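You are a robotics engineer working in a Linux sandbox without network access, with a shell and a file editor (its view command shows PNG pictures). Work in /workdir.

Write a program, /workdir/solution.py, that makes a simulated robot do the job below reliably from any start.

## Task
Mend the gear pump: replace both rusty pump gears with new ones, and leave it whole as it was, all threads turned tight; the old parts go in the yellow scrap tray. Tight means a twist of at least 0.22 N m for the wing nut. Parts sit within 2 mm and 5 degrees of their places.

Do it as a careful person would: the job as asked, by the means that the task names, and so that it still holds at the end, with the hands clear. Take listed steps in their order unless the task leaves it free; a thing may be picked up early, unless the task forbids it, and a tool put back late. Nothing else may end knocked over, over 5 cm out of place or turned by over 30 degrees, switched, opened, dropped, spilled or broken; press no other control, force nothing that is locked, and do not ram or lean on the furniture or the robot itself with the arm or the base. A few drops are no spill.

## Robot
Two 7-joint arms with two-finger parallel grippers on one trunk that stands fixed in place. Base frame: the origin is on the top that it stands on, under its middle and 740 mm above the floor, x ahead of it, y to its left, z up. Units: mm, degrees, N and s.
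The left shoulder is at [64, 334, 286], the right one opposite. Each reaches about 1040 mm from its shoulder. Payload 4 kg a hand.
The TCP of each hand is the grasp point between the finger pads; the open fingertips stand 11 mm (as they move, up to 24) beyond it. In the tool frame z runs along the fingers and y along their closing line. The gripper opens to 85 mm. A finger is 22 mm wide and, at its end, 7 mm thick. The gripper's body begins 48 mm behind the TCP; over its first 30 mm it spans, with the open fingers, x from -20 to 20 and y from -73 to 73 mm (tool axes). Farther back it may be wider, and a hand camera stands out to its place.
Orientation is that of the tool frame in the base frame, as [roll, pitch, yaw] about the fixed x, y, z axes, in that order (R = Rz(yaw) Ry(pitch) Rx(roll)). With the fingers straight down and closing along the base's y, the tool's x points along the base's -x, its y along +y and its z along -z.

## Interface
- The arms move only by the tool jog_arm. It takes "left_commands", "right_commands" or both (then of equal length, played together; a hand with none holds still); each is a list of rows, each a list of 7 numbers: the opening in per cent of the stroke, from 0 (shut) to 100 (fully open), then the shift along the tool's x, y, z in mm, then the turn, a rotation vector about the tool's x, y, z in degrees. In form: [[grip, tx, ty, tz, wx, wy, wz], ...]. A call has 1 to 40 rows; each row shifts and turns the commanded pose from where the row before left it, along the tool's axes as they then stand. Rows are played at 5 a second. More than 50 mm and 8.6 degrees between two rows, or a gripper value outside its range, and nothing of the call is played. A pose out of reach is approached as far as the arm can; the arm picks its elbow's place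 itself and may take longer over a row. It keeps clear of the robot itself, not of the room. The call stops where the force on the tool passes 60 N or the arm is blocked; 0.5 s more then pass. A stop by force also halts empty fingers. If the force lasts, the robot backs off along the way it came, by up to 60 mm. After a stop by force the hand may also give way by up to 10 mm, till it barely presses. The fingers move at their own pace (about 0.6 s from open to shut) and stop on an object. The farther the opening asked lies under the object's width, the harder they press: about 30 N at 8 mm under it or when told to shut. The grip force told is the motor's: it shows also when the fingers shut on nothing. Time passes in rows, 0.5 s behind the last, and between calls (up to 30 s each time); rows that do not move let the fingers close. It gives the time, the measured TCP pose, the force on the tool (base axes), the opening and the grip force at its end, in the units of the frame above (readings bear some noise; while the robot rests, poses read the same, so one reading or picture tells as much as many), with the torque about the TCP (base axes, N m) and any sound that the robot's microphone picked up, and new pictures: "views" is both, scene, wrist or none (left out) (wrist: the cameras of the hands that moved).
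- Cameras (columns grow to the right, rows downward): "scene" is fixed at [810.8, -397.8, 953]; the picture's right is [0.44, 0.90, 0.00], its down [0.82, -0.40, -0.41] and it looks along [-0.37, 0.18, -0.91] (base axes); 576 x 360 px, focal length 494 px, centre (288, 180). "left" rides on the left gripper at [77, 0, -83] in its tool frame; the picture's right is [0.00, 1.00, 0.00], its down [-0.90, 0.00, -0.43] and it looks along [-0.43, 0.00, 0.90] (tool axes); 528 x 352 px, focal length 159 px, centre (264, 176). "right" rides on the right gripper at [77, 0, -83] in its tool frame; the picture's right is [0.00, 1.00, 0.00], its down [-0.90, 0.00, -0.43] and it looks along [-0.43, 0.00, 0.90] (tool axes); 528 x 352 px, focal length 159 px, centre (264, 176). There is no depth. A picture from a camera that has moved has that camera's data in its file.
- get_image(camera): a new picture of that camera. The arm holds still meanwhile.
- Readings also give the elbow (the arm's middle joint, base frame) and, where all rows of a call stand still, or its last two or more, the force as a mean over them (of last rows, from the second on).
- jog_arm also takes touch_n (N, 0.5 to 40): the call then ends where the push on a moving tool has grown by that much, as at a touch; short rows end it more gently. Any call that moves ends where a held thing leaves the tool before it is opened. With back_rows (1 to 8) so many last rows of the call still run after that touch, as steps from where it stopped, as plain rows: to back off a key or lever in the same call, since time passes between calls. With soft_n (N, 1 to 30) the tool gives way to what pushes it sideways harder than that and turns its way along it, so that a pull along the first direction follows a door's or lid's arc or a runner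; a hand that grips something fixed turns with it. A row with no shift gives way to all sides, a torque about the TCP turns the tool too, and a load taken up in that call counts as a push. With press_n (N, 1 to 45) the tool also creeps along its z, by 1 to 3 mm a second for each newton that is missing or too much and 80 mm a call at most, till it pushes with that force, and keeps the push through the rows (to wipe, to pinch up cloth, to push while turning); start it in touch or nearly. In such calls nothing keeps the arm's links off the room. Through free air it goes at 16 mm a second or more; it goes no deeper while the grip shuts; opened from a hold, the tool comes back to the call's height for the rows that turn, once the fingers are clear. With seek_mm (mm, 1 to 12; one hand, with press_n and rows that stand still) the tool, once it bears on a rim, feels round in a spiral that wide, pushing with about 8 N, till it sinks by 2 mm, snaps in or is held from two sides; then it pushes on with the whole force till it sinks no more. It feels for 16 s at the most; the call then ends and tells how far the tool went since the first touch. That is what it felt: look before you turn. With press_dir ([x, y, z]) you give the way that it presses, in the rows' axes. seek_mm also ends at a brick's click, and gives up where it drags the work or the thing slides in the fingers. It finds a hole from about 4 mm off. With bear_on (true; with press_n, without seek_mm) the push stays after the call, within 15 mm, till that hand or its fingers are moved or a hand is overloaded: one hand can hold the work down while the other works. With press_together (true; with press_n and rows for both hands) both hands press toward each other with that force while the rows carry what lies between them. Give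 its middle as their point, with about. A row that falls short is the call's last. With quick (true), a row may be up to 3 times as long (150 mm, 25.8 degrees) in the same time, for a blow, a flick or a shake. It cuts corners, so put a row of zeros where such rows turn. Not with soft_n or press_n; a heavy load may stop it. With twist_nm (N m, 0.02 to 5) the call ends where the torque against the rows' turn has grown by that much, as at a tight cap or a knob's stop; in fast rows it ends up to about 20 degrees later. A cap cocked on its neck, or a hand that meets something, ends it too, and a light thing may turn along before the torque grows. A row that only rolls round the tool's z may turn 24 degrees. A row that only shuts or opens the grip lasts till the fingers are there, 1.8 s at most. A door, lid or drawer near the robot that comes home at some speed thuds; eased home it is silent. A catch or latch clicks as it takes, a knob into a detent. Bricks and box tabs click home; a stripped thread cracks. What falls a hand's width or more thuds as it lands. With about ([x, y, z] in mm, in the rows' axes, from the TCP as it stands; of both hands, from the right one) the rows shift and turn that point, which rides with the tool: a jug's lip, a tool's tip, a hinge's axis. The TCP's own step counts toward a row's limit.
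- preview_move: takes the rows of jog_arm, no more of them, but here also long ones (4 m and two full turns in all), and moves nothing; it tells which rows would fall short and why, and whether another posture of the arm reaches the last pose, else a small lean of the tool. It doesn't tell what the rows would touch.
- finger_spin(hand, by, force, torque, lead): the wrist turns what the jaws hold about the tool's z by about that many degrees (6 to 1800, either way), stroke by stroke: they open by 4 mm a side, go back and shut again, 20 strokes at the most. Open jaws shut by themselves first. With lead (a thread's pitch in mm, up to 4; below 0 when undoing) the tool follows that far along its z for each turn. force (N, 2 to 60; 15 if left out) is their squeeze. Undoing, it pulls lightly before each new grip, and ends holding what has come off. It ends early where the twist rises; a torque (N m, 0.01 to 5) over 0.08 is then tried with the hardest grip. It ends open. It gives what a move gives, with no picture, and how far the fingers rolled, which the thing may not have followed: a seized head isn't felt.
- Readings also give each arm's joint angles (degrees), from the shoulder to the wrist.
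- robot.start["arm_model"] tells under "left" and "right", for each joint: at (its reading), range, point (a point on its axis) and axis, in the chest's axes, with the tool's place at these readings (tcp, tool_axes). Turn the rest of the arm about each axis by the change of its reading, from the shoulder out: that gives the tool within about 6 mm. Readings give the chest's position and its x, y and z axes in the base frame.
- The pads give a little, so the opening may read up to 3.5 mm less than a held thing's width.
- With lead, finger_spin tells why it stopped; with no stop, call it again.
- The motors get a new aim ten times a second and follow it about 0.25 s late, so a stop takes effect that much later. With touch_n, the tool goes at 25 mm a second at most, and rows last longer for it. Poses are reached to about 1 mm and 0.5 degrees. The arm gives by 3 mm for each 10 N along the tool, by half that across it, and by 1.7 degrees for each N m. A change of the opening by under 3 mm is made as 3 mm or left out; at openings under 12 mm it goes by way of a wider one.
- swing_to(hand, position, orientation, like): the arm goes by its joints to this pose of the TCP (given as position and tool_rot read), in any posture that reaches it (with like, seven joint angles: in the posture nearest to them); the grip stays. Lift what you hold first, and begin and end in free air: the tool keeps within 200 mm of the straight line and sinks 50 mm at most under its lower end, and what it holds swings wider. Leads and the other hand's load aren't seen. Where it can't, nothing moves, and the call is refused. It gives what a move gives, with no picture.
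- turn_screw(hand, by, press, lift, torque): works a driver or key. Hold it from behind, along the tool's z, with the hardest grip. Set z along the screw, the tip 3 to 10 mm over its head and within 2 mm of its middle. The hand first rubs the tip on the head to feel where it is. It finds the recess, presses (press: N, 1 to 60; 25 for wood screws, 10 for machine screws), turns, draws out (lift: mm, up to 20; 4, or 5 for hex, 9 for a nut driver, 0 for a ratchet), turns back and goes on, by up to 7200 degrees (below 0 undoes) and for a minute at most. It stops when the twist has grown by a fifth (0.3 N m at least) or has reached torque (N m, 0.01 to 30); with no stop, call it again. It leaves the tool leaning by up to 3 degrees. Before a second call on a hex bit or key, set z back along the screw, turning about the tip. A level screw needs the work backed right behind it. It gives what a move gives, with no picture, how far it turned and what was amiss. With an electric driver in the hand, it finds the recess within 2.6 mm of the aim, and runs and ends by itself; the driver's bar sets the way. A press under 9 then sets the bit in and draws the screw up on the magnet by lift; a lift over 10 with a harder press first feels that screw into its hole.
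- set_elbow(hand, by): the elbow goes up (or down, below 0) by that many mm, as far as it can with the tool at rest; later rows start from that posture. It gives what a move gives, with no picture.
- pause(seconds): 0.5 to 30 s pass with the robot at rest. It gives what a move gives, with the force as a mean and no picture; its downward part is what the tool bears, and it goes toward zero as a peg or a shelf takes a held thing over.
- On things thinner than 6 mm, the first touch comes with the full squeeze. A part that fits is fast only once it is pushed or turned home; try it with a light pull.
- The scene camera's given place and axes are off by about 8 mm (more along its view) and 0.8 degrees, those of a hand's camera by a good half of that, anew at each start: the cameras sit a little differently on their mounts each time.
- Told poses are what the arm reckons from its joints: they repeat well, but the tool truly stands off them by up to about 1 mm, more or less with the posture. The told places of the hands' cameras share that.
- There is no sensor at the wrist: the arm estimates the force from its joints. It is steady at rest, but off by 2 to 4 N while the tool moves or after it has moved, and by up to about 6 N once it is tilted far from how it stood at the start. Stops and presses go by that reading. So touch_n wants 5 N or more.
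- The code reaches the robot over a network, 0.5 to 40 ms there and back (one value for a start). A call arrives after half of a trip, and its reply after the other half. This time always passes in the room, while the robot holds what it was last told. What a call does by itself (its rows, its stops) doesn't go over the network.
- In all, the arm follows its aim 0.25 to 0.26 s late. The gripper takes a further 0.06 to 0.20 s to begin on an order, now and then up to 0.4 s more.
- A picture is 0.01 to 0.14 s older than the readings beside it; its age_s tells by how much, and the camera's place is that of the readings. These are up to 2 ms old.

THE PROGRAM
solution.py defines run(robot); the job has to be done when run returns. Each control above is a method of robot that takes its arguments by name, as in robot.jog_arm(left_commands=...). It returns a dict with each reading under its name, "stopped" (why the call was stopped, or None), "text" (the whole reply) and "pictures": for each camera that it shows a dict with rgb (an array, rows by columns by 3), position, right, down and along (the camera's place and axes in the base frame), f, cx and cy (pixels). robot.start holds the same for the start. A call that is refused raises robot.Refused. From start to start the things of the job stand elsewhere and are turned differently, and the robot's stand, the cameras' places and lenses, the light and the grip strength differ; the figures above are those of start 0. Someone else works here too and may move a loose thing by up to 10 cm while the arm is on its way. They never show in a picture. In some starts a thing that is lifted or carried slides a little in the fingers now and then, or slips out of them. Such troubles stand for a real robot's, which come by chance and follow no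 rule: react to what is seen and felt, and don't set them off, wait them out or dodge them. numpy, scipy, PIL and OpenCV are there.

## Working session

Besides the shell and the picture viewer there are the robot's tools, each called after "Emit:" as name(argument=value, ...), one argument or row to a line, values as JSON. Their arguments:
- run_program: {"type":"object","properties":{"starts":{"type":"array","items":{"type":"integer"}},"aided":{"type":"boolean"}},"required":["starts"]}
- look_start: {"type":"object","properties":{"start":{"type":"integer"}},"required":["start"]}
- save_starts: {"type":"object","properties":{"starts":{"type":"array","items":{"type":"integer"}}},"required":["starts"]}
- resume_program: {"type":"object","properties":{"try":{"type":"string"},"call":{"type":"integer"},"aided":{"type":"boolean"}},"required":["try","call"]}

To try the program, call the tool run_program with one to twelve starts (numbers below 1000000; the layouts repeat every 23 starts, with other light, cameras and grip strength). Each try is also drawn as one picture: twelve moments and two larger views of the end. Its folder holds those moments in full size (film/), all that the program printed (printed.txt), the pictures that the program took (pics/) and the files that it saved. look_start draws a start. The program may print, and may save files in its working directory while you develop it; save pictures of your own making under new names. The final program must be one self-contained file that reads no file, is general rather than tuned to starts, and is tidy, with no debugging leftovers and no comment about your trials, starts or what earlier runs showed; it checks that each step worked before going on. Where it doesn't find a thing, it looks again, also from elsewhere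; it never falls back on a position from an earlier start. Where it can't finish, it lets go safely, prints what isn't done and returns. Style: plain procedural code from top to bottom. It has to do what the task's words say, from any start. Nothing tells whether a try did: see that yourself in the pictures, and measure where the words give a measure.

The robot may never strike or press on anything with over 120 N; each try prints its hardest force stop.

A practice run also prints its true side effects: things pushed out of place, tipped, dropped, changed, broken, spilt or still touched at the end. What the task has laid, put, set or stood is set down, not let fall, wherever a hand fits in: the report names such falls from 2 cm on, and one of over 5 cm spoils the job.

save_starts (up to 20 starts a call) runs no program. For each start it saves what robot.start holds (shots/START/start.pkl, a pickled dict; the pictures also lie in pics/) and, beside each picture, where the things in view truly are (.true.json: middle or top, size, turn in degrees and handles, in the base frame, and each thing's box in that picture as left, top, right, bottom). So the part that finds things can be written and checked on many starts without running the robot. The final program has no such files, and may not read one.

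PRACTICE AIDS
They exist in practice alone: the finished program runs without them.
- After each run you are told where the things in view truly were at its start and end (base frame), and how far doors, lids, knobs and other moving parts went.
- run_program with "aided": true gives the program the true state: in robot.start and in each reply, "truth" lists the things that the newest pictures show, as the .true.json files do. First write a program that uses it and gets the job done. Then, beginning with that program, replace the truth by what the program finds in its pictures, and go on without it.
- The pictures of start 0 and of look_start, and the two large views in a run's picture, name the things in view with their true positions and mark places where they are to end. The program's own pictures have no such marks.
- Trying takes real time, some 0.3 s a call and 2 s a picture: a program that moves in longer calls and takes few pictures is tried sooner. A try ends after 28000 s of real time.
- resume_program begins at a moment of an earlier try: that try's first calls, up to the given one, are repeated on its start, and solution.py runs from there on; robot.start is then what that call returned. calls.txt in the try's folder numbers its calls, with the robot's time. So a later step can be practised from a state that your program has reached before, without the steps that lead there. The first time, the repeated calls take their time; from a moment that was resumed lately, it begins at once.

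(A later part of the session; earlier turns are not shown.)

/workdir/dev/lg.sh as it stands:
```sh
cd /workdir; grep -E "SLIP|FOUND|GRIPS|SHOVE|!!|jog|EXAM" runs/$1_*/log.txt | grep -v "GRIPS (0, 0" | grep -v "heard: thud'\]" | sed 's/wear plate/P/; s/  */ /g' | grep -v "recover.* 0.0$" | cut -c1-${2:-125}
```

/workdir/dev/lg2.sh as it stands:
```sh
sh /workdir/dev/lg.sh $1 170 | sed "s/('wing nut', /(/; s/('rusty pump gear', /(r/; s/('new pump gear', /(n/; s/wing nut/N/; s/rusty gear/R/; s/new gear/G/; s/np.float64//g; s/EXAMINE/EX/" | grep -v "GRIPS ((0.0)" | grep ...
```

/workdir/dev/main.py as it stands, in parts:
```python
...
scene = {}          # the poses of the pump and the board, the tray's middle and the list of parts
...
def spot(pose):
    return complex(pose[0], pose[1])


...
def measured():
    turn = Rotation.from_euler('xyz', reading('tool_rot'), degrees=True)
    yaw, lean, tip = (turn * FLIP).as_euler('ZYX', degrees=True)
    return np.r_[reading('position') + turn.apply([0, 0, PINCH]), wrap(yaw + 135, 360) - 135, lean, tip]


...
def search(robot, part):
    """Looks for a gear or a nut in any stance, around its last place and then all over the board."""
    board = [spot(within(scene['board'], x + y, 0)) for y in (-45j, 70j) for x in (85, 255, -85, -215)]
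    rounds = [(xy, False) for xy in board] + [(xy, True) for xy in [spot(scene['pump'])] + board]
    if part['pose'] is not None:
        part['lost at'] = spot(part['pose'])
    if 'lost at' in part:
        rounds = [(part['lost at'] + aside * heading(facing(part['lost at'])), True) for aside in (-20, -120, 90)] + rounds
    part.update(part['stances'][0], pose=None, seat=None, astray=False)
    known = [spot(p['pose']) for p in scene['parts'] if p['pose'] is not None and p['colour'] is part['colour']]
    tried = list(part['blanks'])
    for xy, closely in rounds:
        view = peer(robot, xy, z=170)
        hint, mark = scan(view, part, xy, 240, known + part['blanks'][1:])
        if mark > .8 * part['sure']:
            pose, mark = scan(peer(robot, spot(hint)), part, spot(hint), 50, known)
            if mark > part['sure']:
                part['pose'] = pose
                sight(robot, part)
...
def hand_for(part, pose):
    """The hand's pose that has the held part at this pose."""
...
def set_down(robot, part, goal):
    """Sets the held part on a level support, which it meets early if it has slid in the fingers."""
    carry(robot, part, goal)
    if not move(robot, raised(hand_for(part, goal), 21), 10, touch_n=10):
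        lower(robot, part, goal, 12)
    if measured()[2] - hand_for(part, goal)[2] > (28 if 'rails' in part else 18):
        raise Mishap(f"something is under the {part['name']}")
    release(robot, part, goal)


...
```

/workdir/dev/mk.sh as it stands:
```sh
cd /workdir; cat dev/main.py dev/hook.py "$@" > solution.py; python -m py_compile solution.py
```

```bash
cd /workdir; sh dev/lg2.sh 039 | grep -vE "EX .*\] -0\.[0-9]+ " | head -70
```

```text
 433.6 SHOVE P [ 475.9 -292. ]
 536.1 SLIP toppled
 540.7 FOUND G 0 [ 510.9 -183.7 31. 0.4] (r[510.0, -184.0, 56.0], 0, [31.0, 80.0])
 570.7 SLIP toppled
 574.8 FOUND G 0 [ 540.4 -183.5 31. 15.4] (r[540.0, -184.0, 56.0], 0, [31.0, 80.0])
 585.2 jog rise_to-move [540.2, -183.2, 161.5] [-3.5, 0.4, -0.1] -0.08 0.0 ['stopped in row 4 (right hand): th
 596.8 s024 EX (539-290j) 119 [ 540.7 -286.2 12. 14.6] 0.11 ([536.0, -287.0, 28.0], 118)
 617.0 !! recover G [ 542.2 -285.1 30.3 14.4 -0. 0.3] 56.9
 633.3 s030 EX (539-283j) 119 [ 540.3 -285.8 12. 12.7] 0.08 ([536.0, -287.0, 28.0], 118)
 653.7 !! recover G [ 541.4 -284.9 32.4 12.9 -0.2 0.2] 43.2
 668.4 s036 EX (538-282j) 119 [ 539.7 -285.3 12. 13.9] 0.09 ([536.0, -287.0, 28.0], 118)
 740.6 s048 EX (553-281j) 90 [ 552.5 -288.7 12. -89.4] 0.21 ([551.0, -282.0, 29.0], 90)
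 788.3 FOUND G 0 [ 538.6 -294.7 12. 12. ] (n[537.0, -295.0, 37.0], 0, [12.0, 61.0])
 806.5 !! recover G [ 490.2 -285.4 74.9 -176.7 -0.1 0.2] 12.0
1145.1 s132 EX (684-349j) 44 [ 679.9 -340.9 12. -176.8] 0.02 ([688.0, -340.0, 37.0], 0)
1259.6 s159 EX (627-70j) 119 [625. -71.6 12. -5. ] 0.10 ([621.0, -72.0, 29.0], 119)
1331.8 s171 EX (533-280j) 90 [ 528.4 -287.5 12. -89.8] 0.23 ([527.0, -281.0, 29.0], 90)
1378.1 FOUND G 0 [ 526.7 -294.7 12. 15. ] (n[526.0, -295.0, 37.0], 0, [12.0, 61.0])
1408.2 SLIP toppled
1416.2 s183 EX (520-308j) 119 [ 522.1 -309. 12. 137.8] 0.09 ([524.0, -311.0, 29.0], 119)
1503.5 s199 EX (556-330j) 90 [ 528.3 -313.4 12. -90.6] 0.02 ([518.0, -283.0, 29.0], 90)
1520.6 s203 EX (520-296j) 90 [ 519.3 -289.4 12. -89.3] 0.20 ([518.0, -283.0, 29.0], 90)
1566.8 FOUND G 0 [ 527. -293.5 12. 14.8] (n[526.0, -294.0, 37.0], 0, [12.0, 61.0])
1597.1 SLIP toppled
1605.0 s215 EX (524-277j) 119 [ 529.9 -277.4 12. -170.1] 0.14 ([532.0, -277.0, 29.0], 119)
1672.0 s227 EX (532-290j) 90 [ 526.9 -288.9 12. -89.9] 0.19 ([526.0, -282.0, 29.0], 90)
1719.2 FOUND G 0 [ 526. -294.5 12. 15.6] (n[525.0, -294.0, 37.0], 0, [12.0, 61.0])
1749.9 SLIP toppled
1757.9 s239 EX (526-279j) 119 [ 530.8 -277.3 12. -169.4] 0.12 ([533.0, -277.0, 29.0], 119)
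1861.1 s259 EX (522-296j) 90 [ 518.7 -288.8 12. -90.3] 0.23 ([517.0, -282.0, 29.0], 90)
1906.6 FOUND G 0 [ 526.7 -292.5 12. 15.3] (n[526.0, -293.0, 37.0], 0, [12.0, 61.0])
1937.0 SLIP toppled
1943.5 s271 EX (557-285j) 44 [ 573.2 -286.4 12. -7.1] 0.01 ([570.0, -286.0, 33.0], 44)
1954.6 s275 EX (693-355j) 44 [ 680.2 -340.6 12. 182. ] 0.02 ([688.0, -340.0, 37.0], 0)
2025.3 s292 EX (653-296j) 44 [ 654.6 -296.5 12. -9.4] 0.16 ([650.0, -296.0, 33.0], 44)
2053.5 !! recover G [ 526.9 -284.1 51.1 -179.9 0. 0.1] 12.0
2063.7 !! recover G [ 525.7 -284.2 51. -179.9 0. 0.1] 12.0
2073.5 !! recover G [ 526.2 -284.1 51. -179.9 -0.1 0.1] 12.0
2083.7 !! recover G [ 525.8 -283.9 51. -179.9 -0.2 -0.2] 12.0
2093.8 !! recover G [ 527.3 -285.4 50.7 -179.9 0. 0.2] 12.0
2104.7 !! recover G [ 527.2 -284. 50.7 -179.8 -0.2 -0.2] 12.0
2114.5 !! recover G [ 526.4 -284.7 54.1 -179.8 -0.1 0.3] 11.5
2124.1 !! recover G [ 526.8 -283.7 53.8 -180.2 -0.3 -0.2] 11.5
2133.8 !! recover G [ 527.2 -284.2 53.9 -179.8 -0.1 0.2] 11.5
2143.0 !! recover G [ 526.9 -283.8 58.2 -179.8 0.2 -0.3] 11.5
2153.3 !! recover G [ 526.6 -284.4 58.2 -179.8 -0.2 0.1] 11.5
```

View /workdir/runs/039_start1034/film.png

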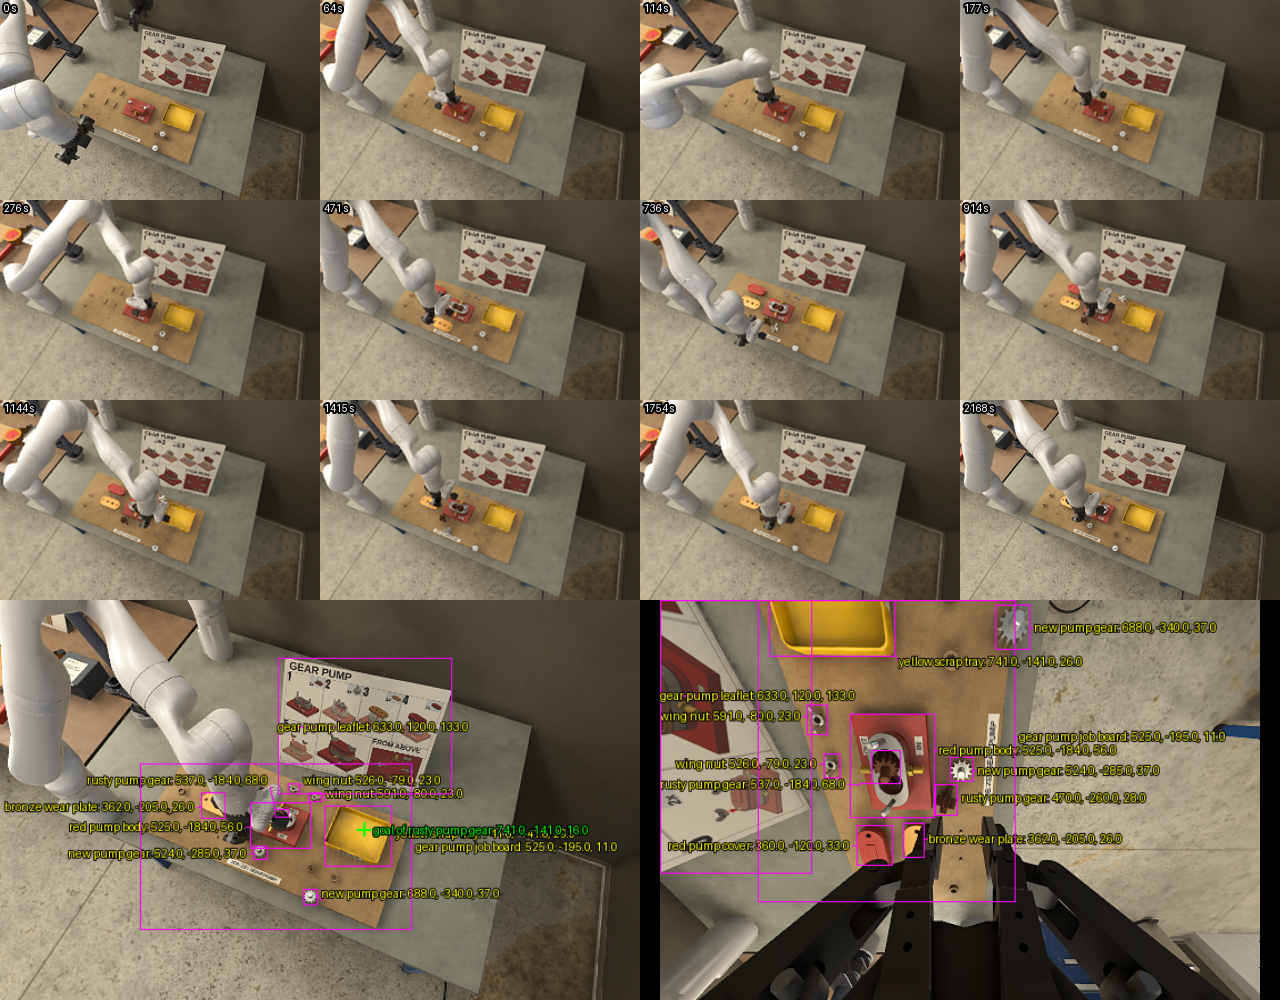

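```bash
cd /workdir && python - <<'E'
s=open('dev/main.py').read()
def rep(a,b):
    global s
    assert s.count(a)==1,(s.count(a),a)
    s=s.replace(a,b)
rep("""    known = [spot(p['pose']) for p in scene['parts'] if p['pose'] is not None and p['colour'] is part['colour']]
""","""    alike = [other for other in scene['parts'] if other['colour'] is part['colour'] or other['stances'] is part['stances']]
    known = [spot(other['pose']) for other in alike if other['pose'] is not None]
""")
rep("""    if measured()[2] - hand_for(part, goal)[2] > (28 if 'rails' in part else 18):
""","""    slack = 40 if part['tilt'] else 28 if 'rails' in part else 18
    if measured()[2] - hand_for(part, goal)[2] > slack:
""")
rep("which it meets early if it has slid in the fingers","which it meets early if it has slid or swung in the fingers")
open('dev/main.py','w').write(s)
E
cp dev/main.py dev/main_v12.py; cp dev/main.py solution.py; python -m py_compile solution.py && python -c "import solution" && grep -nE "note\(|open\(|pickle|truth|import " solution.py; grep -n "#" solution.py | grep -v -- "-----" | cut -c1-150
```

```text
8:import cv2
9:import numpy as np
10:from scipy.ndimage import maximum_filter
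11:from scipy.optimize import least_squares, minimize
12:from scipy.spatial.transform import Rotation
14:TOP = 12.           # height of the board's top
15:OVER = 114.         # a carried part's foot clears the pump at this height
16:HOVER = 130.        # and the empty hand at this one
17:PINCH = 16.         # the pinch point lies this far beyond the TCP
18:NADIR = 62.         # the hand stands this far beside a thing to have its camera over it
19:STUD, SHAFT = 43., 15.      # studs and gear shafts, from the pump's middle
22:LEAD = 1.25 / 360   # mm of thread for each degree
27:hand = {}           # the last reply, the pose aimed at, the opening asked and the camera's mount
28:scene = {}          # the poses of the pump and the board, the tray's middle and the list of parts
113:BORES = np.vstack([edge(circle(6, x), 17, 24) for x in (-SHAFT, SHAFT)])     # in the cover's underside
115:# A kind of part has its seats in the pump or its rails on the board, and its stances, the upright one first.
116:# Of each stance,
117:#   model: its edges                            period: the turn that leaves it alike
118:#   pinch: the grip's height                    width: the opening on it
119:#   gape: the opening to pass it                endwise: whether it may be taken by its ends
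120:#   sure: the score that tells it is there      likely: the score that is worth a closer look
121:#   righting: the tilt to take off it to reach its next stance
141:# Middle, length and width of what is fixed on the board.
145:# Ranges of redness, yellowness and lightness, measured from the colour of the bare board.
580:    xy -= 1j * max(local(scene['board'], xy).imag - 160, 0)     # keeps clear of what stands behind the board
583:    if reading('joint angles')[5] < 0:      # the wrist has flipped over in a leaning grip
1046:    if height < OVER:       # a gear comes in low, from the side and between the studs
1064:        if 'rails' in part and 3.3 < short < entry - seat[1] - 8:       # it is on the studs, but binds
1283:    for gear in fresh:      # the rails have to be free for the cover and the plate
```

Emit:
run_program(
  starts=[2021,2022,2023,2024,2025,2026,2027,2028,2029,2030,2031,2037],
)

```text
start 2021: the program ran to its end; ended at 1033 s after 707 calls; force stops 0; side effects: none; picture: runs/040_start2021/film.png
truly, at the start (base frame, mm): new pump gear middle [449.0, -271.0, 37.0], turned -163.0 degrees; new pump gear middle [521.0, -326.0, 37.0], turned -99.0 degrees; bronze wear plate middle [475.0, -183.0, 64.0], turned 0.0 degrees; red pump cover middle [475.0, -183.0, 79.0], turned 0.0 degrees; wing nut middle [432.0, -183.0, 97.0], turned 0.0 degrees; wing nut middle [518.0, -183.0, 97.0], turned 0.0 degrees; scrap top [690.0, -140.0, 16.0], turned 0.0 degrees; gear pump leaflet middle [397.0, 119.0, 133.0], turned -14.0 degrees; red pump body middle [475.0, -183.0, 56.0], turned 0.0 degrees; yellow scrap tray middle [690.0, -140.0, 26.0], turned 0.0 degrees; gear pump job board middle [475.0, -195.0, 11.0], turned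 0.0 degrees
truly, at the end (base frame, mm): new pump gear middle [460.0, -184.0, 56.0], turned -150.0 degrees; new pump gear middle [490.0, -184.0, 56.0], turned -104.0 degrees; bronze wear plate middle [475.0, -184.0, 64.0], turned 0.0 degrees; red pump cover middle [475.0, -184.0, 79.0], turned 0.0 degrees; wing nut middle [432.0, -184.0, 97.0], turned -35.0 degrees; wing nut middle [518.0, -183.0, 97.0], turned -23.0 degrees; rusty pump gear middle [646.0, -147.0, 41.0], turned 0.0 degrees; rusty pump gear middle [688.0, -171.0, 41.0], turned 15.0 degrees; scrap top [690.0, -140.0, 16.0], turned 0.0 degrees; red pump body middle [475.0, -184.0, 56.0], turned 0.0 degrees; gear pump job board middle [475.0, -195.0, 11.0], turned 0.0 degrees; yellow scrap tray middle [690.0, -140.0, 26.0], turned 0.0 degrees; gear pump leaflet middle [397.0, 119.0, 133.0], turned -14.0 degrees
cover: stopped in row 4 (right hand): the held thing left the tool; the commanded pose is now the measured one
wing nut: the wing nut has moved
The pump is mended.

start 2022: the program ran to its end; ended at 973 s after 693 calls; force stops 0; side effects: none; picture: runs/040_start2022/film.png
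truly, at the start (base frame, mm): new pump gear middle [443.0, -266.0, 37.0], turned -177.0 degrees; new pump gear middle [509.0, -297.0, 37.0], turned 99.0 degrees; bronze wear plate middle [475.0, -183.0, 64.0], turned 0.0 degrees; red pump cover middle [475.0, -183.0, 79.0], turned 0.0 degrees; wing nut middle [432.0, -183.0, 97.0], turned 0.0 degrees; wing nut middle [518.0, -183.0, 97.0], turned 0.0 degrees; scrap top [690.0, -140.0, 16.0], turned 0.0 degrees; gear pump leaflet middle [439.0, 105.0, 133.0], turned 3.0 degrees; red pump body middle [475.0, -183.0, 56.0], turned 0.0 degrees; yellow scrap tray middle [690.0, -140.0, 26.0], turned 0.0 degrees; gear pump job board middle [475.0, -195.0, 11.0], turned 0.0 degrees
truly, at the end (base frame, mm): new pump gear middle [490.0, -183.0, 56.0], turned -105.0 degrees; new pump gear middle [460.0, -183.0, 56.0], turned 90.0 degrees; bronze wear plate middle [475.0, -184.0, 64.0], turned 0.0 degrees; red pump cover middle [476.0, -183.0, 79.0], turned 0.0 degrees; wing nut middle [432.0, -183.0, 97.0], turned -44.0 degrees; wing nut middle [518.0, -183.0, 97.0], turned -30.0 degrees; rusty pump gear middle [646.0, -145.0, 41.0], turned 0.0 degrees; rusty pump gear middle [687.0, -169.0, 41.0], turned 15.0 degrees; scrap top [690.0, -140.0, 16.0], turned 0.0 degrees; red pump body middle [475.0, -183.0, 56.0], turned 0.0 degrees; gear pump job board middle [475.0, -195.0, 11.0], turned 0.0 degrees; yellow scrap tray middle [690.0, -140.0, 26.0], turned 0.0 degrees; gear pump leaflet middle [439.0, 105.0, 133.0], turned 3.0 degrees
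new gear: the new gear has moved
The pump is mended.

start 2023: the program ran to its end; ended at 956 s after 644 calls; force stops 0; side effects: none; picture: runs/040_start2023/film.png
truly, at the start (base frame, mm): new pump gear middle [695.0, -261.0, 37.0], turned 119.0 degrees; new pump gear middle [688.0, -340.0, 37.0], turned 130.0 degrees; bronze wear plate middle [525.0, -183.0, 64.0], turned 0.0 degrees; red pump cover middle [525.0, -183.0, 79.0], turned 0.0 degrees; wing nut middle [482.0, -183.0, 97.0], turned 0.0 degrees; wing nut middle [568.0, -183.0, 97.0], turned 0.0 degrees; scrap top [740.0, -140.0, 16.0], turned 0.0 degrees; gear pump leaflet middle [633.0, 120.0, 133.0], turned 8.0 degrees; red pump body middle [525.0, -183.0, 56.0], turned 0.0 degrees; gear pump job board middle [525.0, -195.0, 11.0], turned 0.0 degrees; yellow scrap tray middle [740.0, -140.0, 26.0], turned 0.0 degrees
truly, at the end (base frame, mm): new pump gear middle [511.0, -184.0, 56.0], turned 121.0 degrees; new pump gear middle [541.0, -184.0, 56.0], turned 135.0 degrees; bronze wear plate middle [526.0, -184.0, 64.0], turned 0.0 degrees; red pump cover middle [526.0, -183.0, 79.0], turned 0.0 degrees; wing nut middle [483.0, -183.0, 97.0], turned -36.0 degrees; wing nut middle [569.0, -183.0, 97.0], turned -36.0 degrees; rusty pump gear middle [698.0, -153.0, 41.0], turned 1.0 degrees; rusty pump gear middle [718.0, -111.0, 41.0], turned 15.0 degrees; scrap top [741.0, -140.0, 16.0], turned 0.0 degrees; red pump body middle [526.0, -183.0, 56.0], turned 0.0 degrees; gear pump job board middle [525.0, -195.0, 11.0], turned 0.0 degrees; yellow scrap tray middle [741.0, -140.0, 26.0], turned 0.0 degrees; gear pump leaflet middle [633.0, 120.0, 133.0], turned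 8.0 degrees
The pump is mended.

start 2024: the program ran to its end; ended at 923 s after 632 calls; force stops 0; side effects: none; picture: runs/040_start2024/film.png
truly, at the start (base frame, mm): new pump gear middle [519.0, -328.0, 37.0], turned 108.0 degrees; new pump gear middle [593.0, -329.0, 37.0], turned -110.0 degrees; bronze wear plate middle [475.0, -183.0, 64.0], turned 0.0 degrees; red pump cover middle [475.0, -183.0, 79.0], turned 0.0 degrees; wing nut middle [432.0, -183.0, 97.0], turned 0.0 degrees; wing nut middle [518.0, -183.0, 97.0], turned 0.0 degrees; scrap top [690.0, -140.0, 16.0], turned 0.0 degrees; gear pump leaflet middle [506.0, 101.0, 133.0], turned 8.0 degrees; red pump body middle [475.0, -183.0, 56.0], turned 0.0 degrees; gear pump job board middle [475.0, -195.0, 11.0], turned 0.0 degrees
truly, at the end (base frame, mm): new pump gear middle [490.0, -184.0, 56.0], turned 106.0 degrees; new pump gear middle [460.0, -185.0, 56.0], turned -120.0 degrees; bronze wear plate middle [475.0, -184.0, 64.0], turned 0.0 degrees; red pump cover middle [475.0, -185.0, 79.0], turned 0.0 degrees; wing nut middle [432.0, -185.0, 97.0], turned -29.0 degrees; wing nut middle [518.0, -184.0, 97.0], turned -19.0 degrees; rusty pump gear middle [644.0, -138.0, 41.0], turned 0.0 degrees; rusty pump gear middle [683.0, -168.0, 41.0], turned 14.0 degrees; scrap top [690.0, -140.0, 16.0], turned 0.0 degrees; red pump body middle [475.0, -184.0, 56.0], turned 0.0 degrees; gear pump job board middle [475.0, -195.0, 11.0], turned 0.0 degrees; yellow scrap tray middle [690.0, -140.0, 26.0], turned 0.0 degrees; gear pump leaflet middle [506.0, 101.0, 133.0], turned 8.0 degrees
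The pump is mended.

start 2025: the program ran to its end; ended at 972 s after 681 calls; force stops 0; side effects: none; picture: runs/040_start2025/film.png
truly, at the start (base frame, mm): new pump gear middle [346.0, -179.0, 37.0], turned 22.0 degrees; new pump gear middle [510.0, -329.0, 37.0], turned 0.0 degrees; bronze wear plate middle [475.0, -183.0, 64.0], turned 0.0 degrees; red pump cover middle [475.0, -183.0, 79.0], turned 0.0 degrees; wing nut middle [432.0, -183.0, 97.0], turned 0.0 degrees; wing nut middle [518.0, -183.0, 97.0], turned 0.0 degrees; scrap top [690.0, -140.0, 16.0], turned 0.0 degrees; gear pump leaflet middle [458.0, 123.0, 133.0], turned -12.0 degrees; red pump body middle [475.0, -183.0, 56.0], turned 0.0 degrees; gear pump job board middle [475.0, -195.0, 11.0], turned 0.0 degrees
truly, at the end (base frame, mm): new pump gear middle [491.0, -183.0, 56.0], turned 15.0 degrees; new pump gear middle [461.0, -183.0, 56.0], turned 0.0 degrees; bronze wear plate middle [476.0, -184.0, 64.0], turned 0.0 degrees; red pump cover middle [476.0, -183.0, 79.0], turned 0.0 degrees; wing nut middle [432.0, -183.0, 97.0], turned -40.0 degrees; wing nut middle [518.0, -183.0, 97.0], turned -34.0 degrees; rusty pump gear middle [645.0, -155.0, 41.0], turned 0.0 degrees; rusty pump gear middle [646.0, -110.0, 41.0], turned 15.0 degrees; scrap top [690.0, -140.0, 16.0], turned 0.0 degrees; red pump body middle [475.0, -183.0, 56.0], turned 0.0 degrees; gear pump job board middle [475.0, -195.0, 11.0], turned 0.0 degrees; yellow scrap tray middle [690.0, -140.0, 26.0], turned 0.0 degrees; gear pump leaflet middle [458.0, 123.0, 133.0], turned -12.0 degrees
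The pump is mended.

start 2026: the program ran to its end; ended at 957 s after 677 calls; force stops 0; side effects: none; picture: runs/040_start2026/film.png
truly, at the start (base frame, mm): new pump gear middle [597.0, -318.0, 37.0], turned 85.0 degrees; new pump gear middle [418.0, -287.0, 37.0], turned 46.0 degrees; bronze wear plate middle [475.0, -183.0, 64.0], turned 0.0 degrees; red pump cover middle [475.0, -183.0, 79.0], turned 0.0 degrees; wing nut middle [432.0, -183.0, 97.0], turned 0.0 degrees; wing nut middle [518.0, -183.0, 97.0], turned 0.0 degrees; scrap top [690.0, -140.0, 16.0], turned 0.0 degrees; gear pump leaflet middle [490.0, 107.0, 133.0], turned -4.0 degrees; red pump body middle [475.0, -183.0, 56.0], turned 0.0 degrees; gear pump job board middle [475.0, -195.0, 11.0], turned 0.0 degrees; yellow scrap tray middle [690.0, -140.0, 26.0], turned 0.0 degrees
truly, at the end (base frame, mm): new pump gear middle [459.0, -184.0, 56.0], turned 91.0 degrees; new pump gear middle [489.0, -184.0, 56.0], turned 74.0 degrees; bronze wear plate middle [474.0, -184.0, 64.0], turned 0.0 degrees; red pump cover middle [475.0, -184.0, 79.0], turned 0.0 degrees; wing nut middle [431.0, -184.0, 97.0], turned -36.0 degrees; wing nut middle [517.0, -184.0, 97.0], turned -30.0 degrees; rusty pump gear middle [645.0, -170.0, 41.0], turned 0.0 degrees; rusty pump gear middle [645.0, -123.0, 41.0], turned 14.0 degrees; scrap top [690.0, -140.0, 16.0], turned 0.0 degrees; red pump body middle [474.0, -184.0, 56.0], turned 0.0 degrees; gear pump job board middle [475.0, -195.0, 11.0], turned 0.0 degrees; yellow scrap tray middle [690.0, -140.0, 26.0], turned 0.0 degrees; gear pump leaflet middle [490.0, 107.0, 133.0], turned -4.0 degrees
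wing nut: the wing nut has moved
The pump is mended.

start 2027: the program ran to its end; ended at 939 s after 644 calls; force stops 0; side effects: none; picture: runs/040_start2027/film.png
truly, at the start (base frame, mm): new pump gear middle [629.0, -322.0, 37.0], turned -148.0 degrees; new pump gear middle [646.0, -257.0, 37.0], turned 142.0 degrees; bronze wear plate middle [525.0, -183.0, 64.0], turned 0.0 degrees; red pump cover middle [525.0, -183.0, 79.0], turned 0.0 degrees; wing nut middle [482.0, -183.0, 97.0], turned 0.0 degrees; wing nut middle [568.0, -183.0, 97.0], turned 0.0 degrees; scrap top [740.0, -140.0, 16.0], turned 0.0 degrees; gear pump leaflet middle [419.0, 117.0, 133.0], turned 3.0 degrees; red pump body middle [525.0, -183.0, 56.0], turned 0.0 degrees; gear pump job board middle [525.0, -195.0, 11.0], turned 0.0 degrees; yellow scrap tray middle [740.0, -140.0, 26.0], turned 0.0 degrees
truly, at the end (base frame, mm): new pump gear middle [540.0, -183.0, 56.0], turned -164.0 degrees; new pump gear middle [510.0, -183.0, 56.0], turned 149.0 degrees; bronze wear plate middle [525.0, -183.0, 64.0], turned 0.0 degrees; red pump cover middle [525.0, -183.0, 79.0], turned 0.0 degrees; wing nut middle [482.0, -183.0, 97.0], turned -35.0 degrees; wing nut middle [568.0, -183.0, 97.0], turned -37.0 degrees; rusty pump gear middle [697.0, -154.0, 41.0], turned 0.0 degrees; rusty pump gear middle [703.0, -109.0, 41.0], turned 15.0 degrees; scrap top [740.0, -140.0, 16.0], turned 0.0 degrees; red pump body middle [525.0, -183.0, 56.0], turned 0.0 degrees; gear pump job board middle [525.0, -195.0, 11.0], turned 0.0 degrees; yellow scrap tray middle [740.0, -140.0, 26.0], turned 0.0 degrees; gear pump leaflet middle [419.0, 117.0, 133.0],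 turned 3.0 degrees
The pump is mended.

start 2028: the program ran to its end; ended at 1001 s after 692 calls; force stops 0; side effects: none; picture: runs/040_start2028/film.png
truly, at the start (base frame, mm): new pump gear middle [345.0, -181.0, 37.0], turned 4.0 degrees; new pump gear middle [715.0, -335.0, 37.0], turned -7.0 degrees; bronze wear plate middle [475.0, -183.0, 64.0], turned 0.0 degrees; red pump cover middle [475.0, -183.0, 79.0], turned 0.0 degrees; wing nut middle [432.0, -183.0, 97.0], turned 0.0 degrees; wing nut middle [518.0, -183.0, 97.0], turned 0.0 degrees; scrap top [690.0, -140.0, 16.0], turned 0.0 degrees; gear pump leaflet middle [428.0, 103.0, 133.0], turned -6.0 degrees; red pump body middle [475.0, -183.0, 56.0], turned 0.0 degrees; yellow scrap tray middle [690.0, -140.0, 26.0], turned 0.0 degrees; gear pump job board middle [475.0, -195.0, 11.0], turned 0.0 degrees
truly, at the end (base frame, mm): new pump gear middle [490.0, -183.0, 56.0], turned 11.0 degrees; new pump gear middle [460.0, -183.0, 56.0], turned 4.0 degrees; bronze wear plate middle [475.0, -183.0, 64.0], turned 0.0 degrees; red pump cover middle [475.0, -183.0, 79.0], turned 0.0 degrees; wing nut middle [431.0, -183.0, 97.0], turned -24.0 degrees; wing nut middle [517.0, -183.0, 97.0], turned -33.0 degrees; rusty pump gear middle [646.0, -155.0, 41.0], turned 0.0 degrees; rusty pump gear middle [656.0, -108.0, 41.0], turned 14.0 degrees; scrap top [690.0, -140.0, 16.0], turned 0.0 degrees; red pump body middle [474.0, -183.0, 56.0], turned 0.0 degrees; gear pump job board middle [475.0, -195.0, 11.0], turned 0.0 degrees; yellow scrap tray middle [690.0, -140.0, 26.0], turned 0.0 degrees; gear pump leaflet middle [428.0, 103.0, 133.0], turned -6.0 degrees
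new gear: stopped in row 10 (right hand): the held thing left the tool; the commanded pose is now the measured one
The pump is mended.

start 2029: the program ran to its end; ended at 921 s after 644 calls; force stops 0; side effects: none; picture: runs/040_start2029/film.png
truly, at the start (base frame, mm): new pump gear middle [565.0, -268.0, 37.0], turned -171.0 degrees; new pump gear middle [605.0, -337.0, 37.0], turned -138.0 degrees; bronze wear plate middle [475.0, -183.0, 64.0], turned 0.0 degrees; red pump cover middle [475.0, -183.0, 79.0], turned 0.0 degrees; wing nut middle [432.0, -183.0, 97.0], turned 0.0 degrees; wing nut middle [518.0, -183.0, 97.0], turned 0.0 degrees; scrap top [690.0, -140.0, 16.0], turned 0.0 degrees; gear pump leaflet middle [400.0, 119.0, 133.0], turned 8.0 degrees; red pump body middle [475.0, -183.0, 56.0], turned 0.0 degrees; gear pump job board middle [475.0, -195.0, 11.0], turned 0.0 degrees; yellow scrap tray middle [690.0, -140.0, 26.0], turned 0.0 degrees
truly, at the end (base frame, mm): new pump gear middle [460.0, -184.0, 56.0], turned 180.0 degrees; new pump gear middle [490.0, -184.0, 56.0], turned -164.0 degrees; bronze wear plate middle [475.0, -183.0, 64.0], turned 0.0 degrees; red pump cover middle [475.0, -184.0, 79.0], turned 0.0 degrees; wing nut middle [431.0, -183.0, 97.0], turned -43.0 degrees; wing nut middle [517.0, -184.0, 97.0], turned -43.0 degrees; rusty pump gear middle [646.0, -163.0, 41.0], turned 1.0 degrees; rusty pump gear middle [646.0, -115.0, 41.0], turned 15.0 degrees; scrap top [690.0, -140.0, 16.0], turned 0.0 degrees; red pump body middle [474.0, -183.0, 56.0], turned 0.0 degrees; gear pump job board middle [475.0, -195.0, 11.0], turned 0.0 degrees; yellow scrap tray middle [690.0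, -140.0, 26.0], turned 0.0 degrees; gear pump leaflet middle [400.0, 119.0, 133.0], turned 8.0 degrees
The pump is mended.

start 2030: the program ran to its end; ended at 1025 s after 708 calls; force stops 0; side effects: none; picture: runs/040_start2030/film.png
truly, at the start (base frame, mm): new pump gear middle [607.0, -343.0, 37.0], turned 98.0 degrees; new pump gear middle [796.0, -280.0, 37.0], turned -103.0 degrees; bronze wear plate middle [525.0, -183.0, 64.0], turned 0.0 degrees; red pump cover middle [525.0, -183.0, 79.0], turned 0.0 degrees; wing nut middle [482.0, -183.0, 97.0], turned 0.0 degrees; wing nut middle [568.0, -183.0, 97.0], turned 0.0 degrees; scrap top [701.0, -134.0, 16.0], turned 115.0 degrees; gear pump leaflet middle [579.0, 102.0, 133.0], turned -1.0 degrees; red pump body middle [525.0, -183.0, 56.0], turned 0.0 degrees; gear pump job board middle [525.0, -195.0, 11.0], turned 0.0 degrees
truly, at the end (base frame, mm): new pump gear middle [510.0, -184.0, 56.0], turned -90.0 degrees; bronze wear plate middle [525.0, -184.0, 64.0], turned 0.0 degrees; red pump cover middle [525.0, -184.0, 79.0], turned 0.0 degrees; wing nut middle [482.0, -184.0, 97.0], turned -41.0 degrees; wing nut middle [568.0, -184.0, 97.0], turned -23.0 degrees; rusty pump gear middle [656.0, -106.0, 41.0], turned 4.0 degrees; rusty pump gear middle [676.0, -149.0, 41.0], turned 15.0 degrees; scrap top [701.0, -134.0, 16.0], turned 115.0 degrees; red pump body middle [525.0, -184.0, 56.0], turned 0.0 degrees; gear pump job board middle [525.0, -195.0, 11.0], turned 0.0 degrees; yellow scrap tray middle [701.0, -134.0, 26.0], turned 115.0 degrees; gear pump leaflet middle [579.0, 102.0, 133.0], turned -1.0 degrees
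new gear: the new gear has moved
new gear: stopped in row 5 (right hand): the held thing left the tool; the commanded pose is now the measured one
The pump is mended.

start 2031: the program ran to its end; ended at 1094 s after 743 calls; force stops 0; side effects: none; picture: runs/040_start2031/film.png
truly, at the start (base frame, mm): new pump gear middle [565.0, -319.0, 37.0], turned -135.0 degrees; new pump gear middle [716.0, -343.0, 37.0], turned -15.0 degrees; bronze wear plate middle [475.0, -183.0, 64.0], turned 0.0 degrees; red pump cover middle [475.0, -183.0, 79.0], turned 0.0 degrees; wing nut middle [432.0, -183.0, 97.0], turned 0.0 degrees; wing nut middle [518.0, -183.0, 97.0], turned 0.0 degrees; scrap top [690.0, -140.0, 16.0], turned 0.0 degrees; gear pump leaflet middle [492.0, 117.0, 133.0], turned -13.0 degrees; red pump body middle [475.0, -183.0, 56.0], turned 0.0 degrees; yellow scrap tray middle [690.0, -140.0, 26.0], turned 0.0 degrees; gear pump job board middle [475.0, -195.0, 11.0], turned 0.0 degrees
truly, at the end (base frame, mm): new pump gear middle [460.0, -184.0, 56.0], turned 0.0 degrees; new pump gear middle [490.0, -184.0, 56.0], turned -45.0 degrees; bronze wear plate middle [475.0, -184.0, 64.0], turned 0.0 degrees; red pump cover middle [475.0, -184.0, 79.0], turned 0.0 degrees; wing nut middle [432.0, -184.0, 97.0], turned -40.0 degrees; wing nut middle [518.0, -184.0, 97.0], turned -50.0 degrees; rusty pump gear middle [646.0, -170.0, 41.0], turned 0.0 degrees; rusty pump gear middle [646.0, -125.0, 41.0], turned 15.0 degrees; scrap top [690.0, -140.0, 16.0], turned 0.0 degrees; red pump body middle [475.0, -184.0, 56.0], turned 0.0 degrees; gear pump job board middle [475.0, -195.0, 11.0], turned 0.0 degrees; yellow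 scrap tray middle [690.0, -140.0, 26.0], turned 0.0 degrees; gear pump leaflet middle [492.0, 117.0, 133.0], turned -13.0 degrees
new gear: the new gear has moved
The pump is mended.

start 2037: the program ran to its end; ended at 1247 s after 836 calls; force stops 0; side effects: none; picture: runs/040_start2037/film.png
truly, at the start (base frame, mm): new pump gear middle [351.0, -185.0, 37.0], turned -152.0 degrees; new pump gear middle [502.0, -295.0, 37.0], turned 136.0 degrees; bronze wear plate middle [475.0, -183.0, 64.0], turned 0.0 degrees; red pump cover middle [475.0, -183.0, 79.0], turned 0.0 degrees; wing nut middle [432.0, -183.0, 97.0], turned 0.0 degrees; wing nut middle [518.0, -183.0, 97.0], turned 0.0 degrees; scrap top [690.0, -140.0, 16.0], turned 0.0 degrees; gear pump leaflet middle [408.0, 78.0, 133.0], turned 0.0 degrees; red pump body middle [475.0, -183.0, 56.0], turned 0.0 degrees; gear pump job board middle [475.0, -195.0, 11.0], turned 0.0 degrees; yellow scrap tray middle [690.0, -140.0, 26.0], turned 0.0 degrees
truly, at the end (base frame, mm): new pump gear middle [490.0, -182.0, 56.0], turned 163.0 degrees; new pump gear middle [460.0, -183.0, 56.0], turned 151.0 degrees; bronze wear plate middle [475.0, -182.0, 64.0], turned 0.0 degrees; red pump cover middle [475.0, -183.0, 79.0], turned 0.0 degrees; wing nut middle [432.0, -183.0, 97.0], turned -36.0 degrees; wing nut middle [518.0, -183.0, 97.0], turned -30.0 degrees; rusty pump gear middle [645.0, -142.0, 41.0], turned 6.0 degrees; rusty pump gear middle [685.0, -165.0, 41.0], turned 13.0 degrees; scrap top [690.0, -140.0, 16.0], turned 0.0 degrees; red pump body middle [475.0, -183.0, 56.0], turned 0.0 degrees; gear pump job board middle [475.0, -195.0, 11.0], turned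 0.0 degrees; gear pump leaflet middle [408.0, 78.0, 133.0], turned 0.0 degrees; yellow scrap tray middle [690.0, -140.0, 26.0], turned 0.0 degrees
new gear: stopped in row 6 (right hand): the held thing left the tool; the commanded pose is now the measured one
new gear: the new gear has moved
new gear: the arm fell short of its aim
cover: stopped in row 4 (right hand): the held thing left the tool; the commanded pose is now the measured one
cover: stopped in row 4 (right hand): the held thing left the tool; the commanded pose is now the measured one
new gear: stopped in row 2 (right hand): the held thing left the tool; the commanded pose is now the measured one
The pump is mended.
```

```bash
cd /workdir; cmp solution.py dev/main.py && echo same; python - <<'E'
import glob,cv2,numpy as np,re
fs=sorted(glob.glob('runs/040_start2030/pics/*_right.png'),key=lambda f:int(re.search(r'/(\d+)_right',f)[1]))
fs=fs[-42:-22]; ims=[]
for f in fs:
    im=cv2.imread(f)[10:290,134:394].copy(); cv2.putText(im,f.split('/')[-1][:3],(4,16),0,.55,(255,255,255),2); ims.append(im)
cv2.imwrite('v/m.png',np.vstack([np.hstack(ims[i:i+5]) for i in range(0,20,5)]))
E
```

```text
same
```

View /workdir/v/m.png

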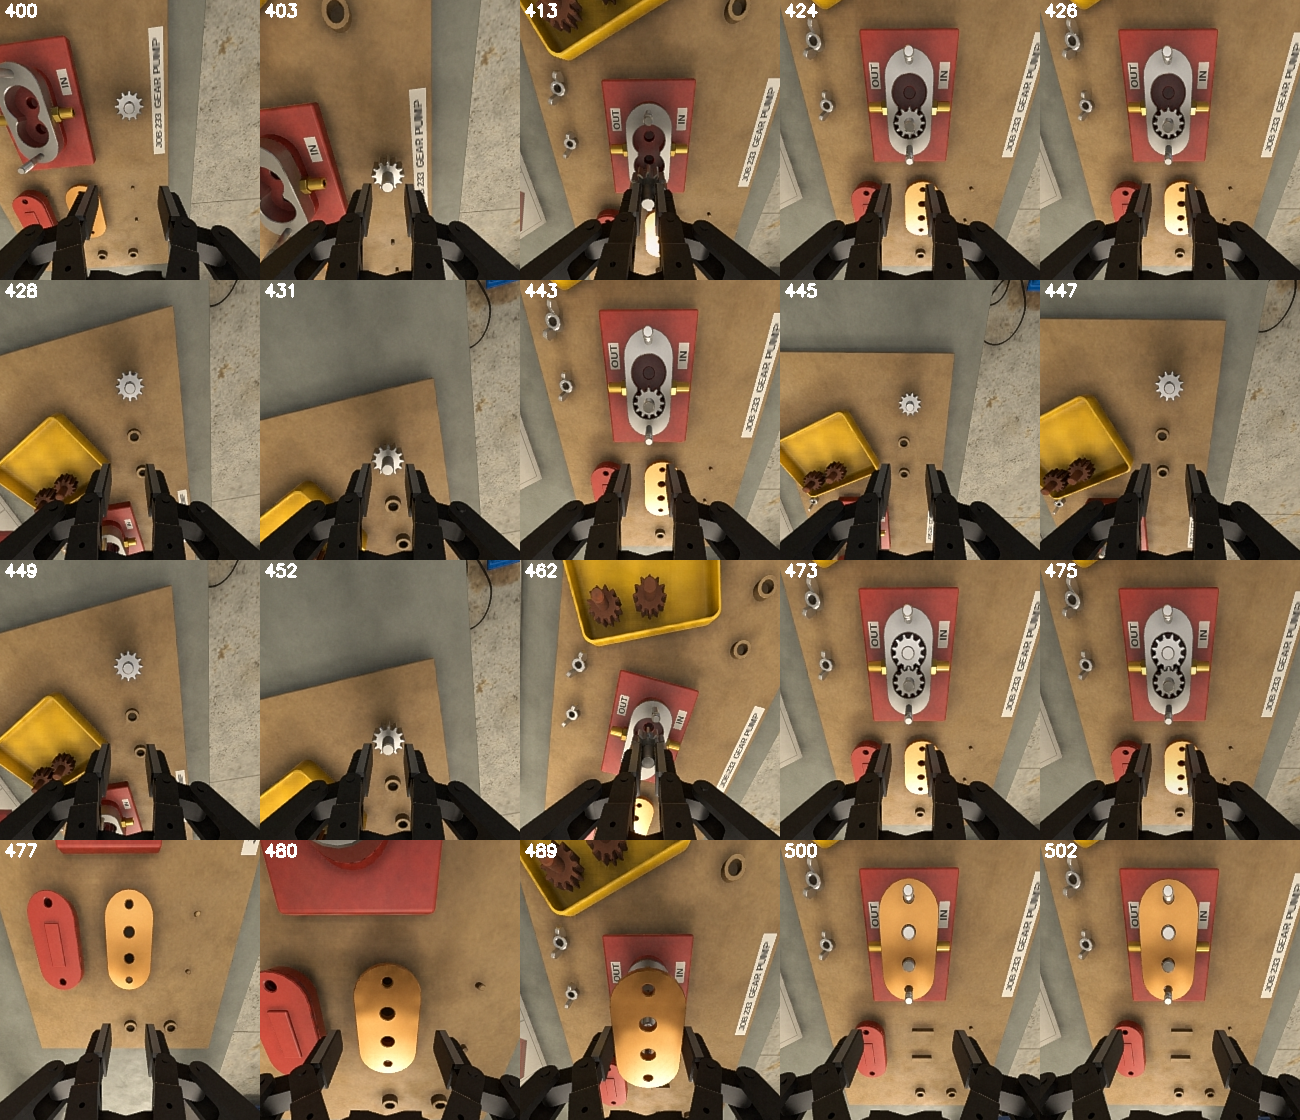

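View /workdir/runs/040_start2037/film.png

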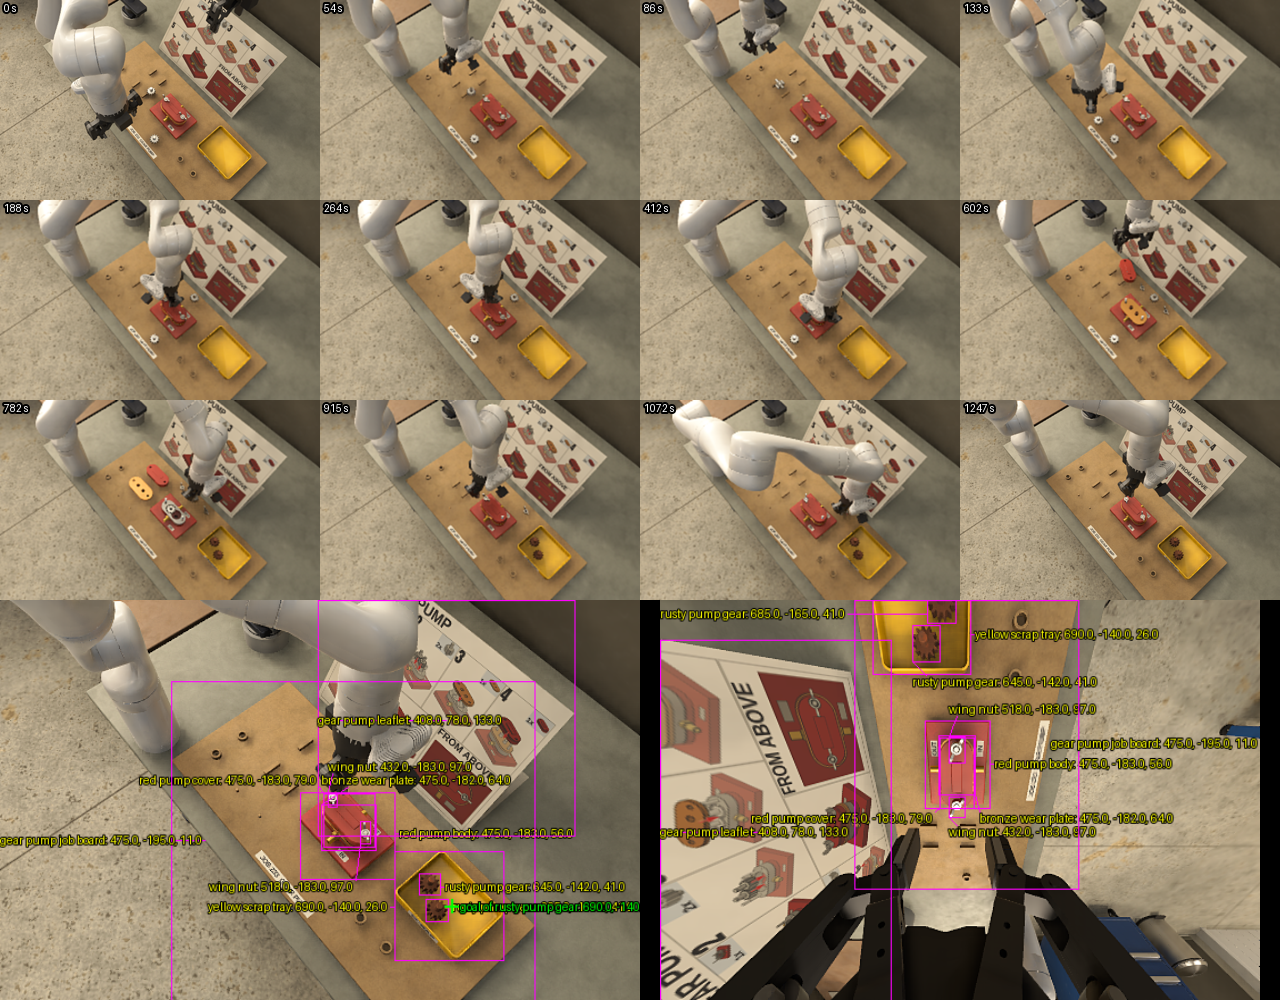

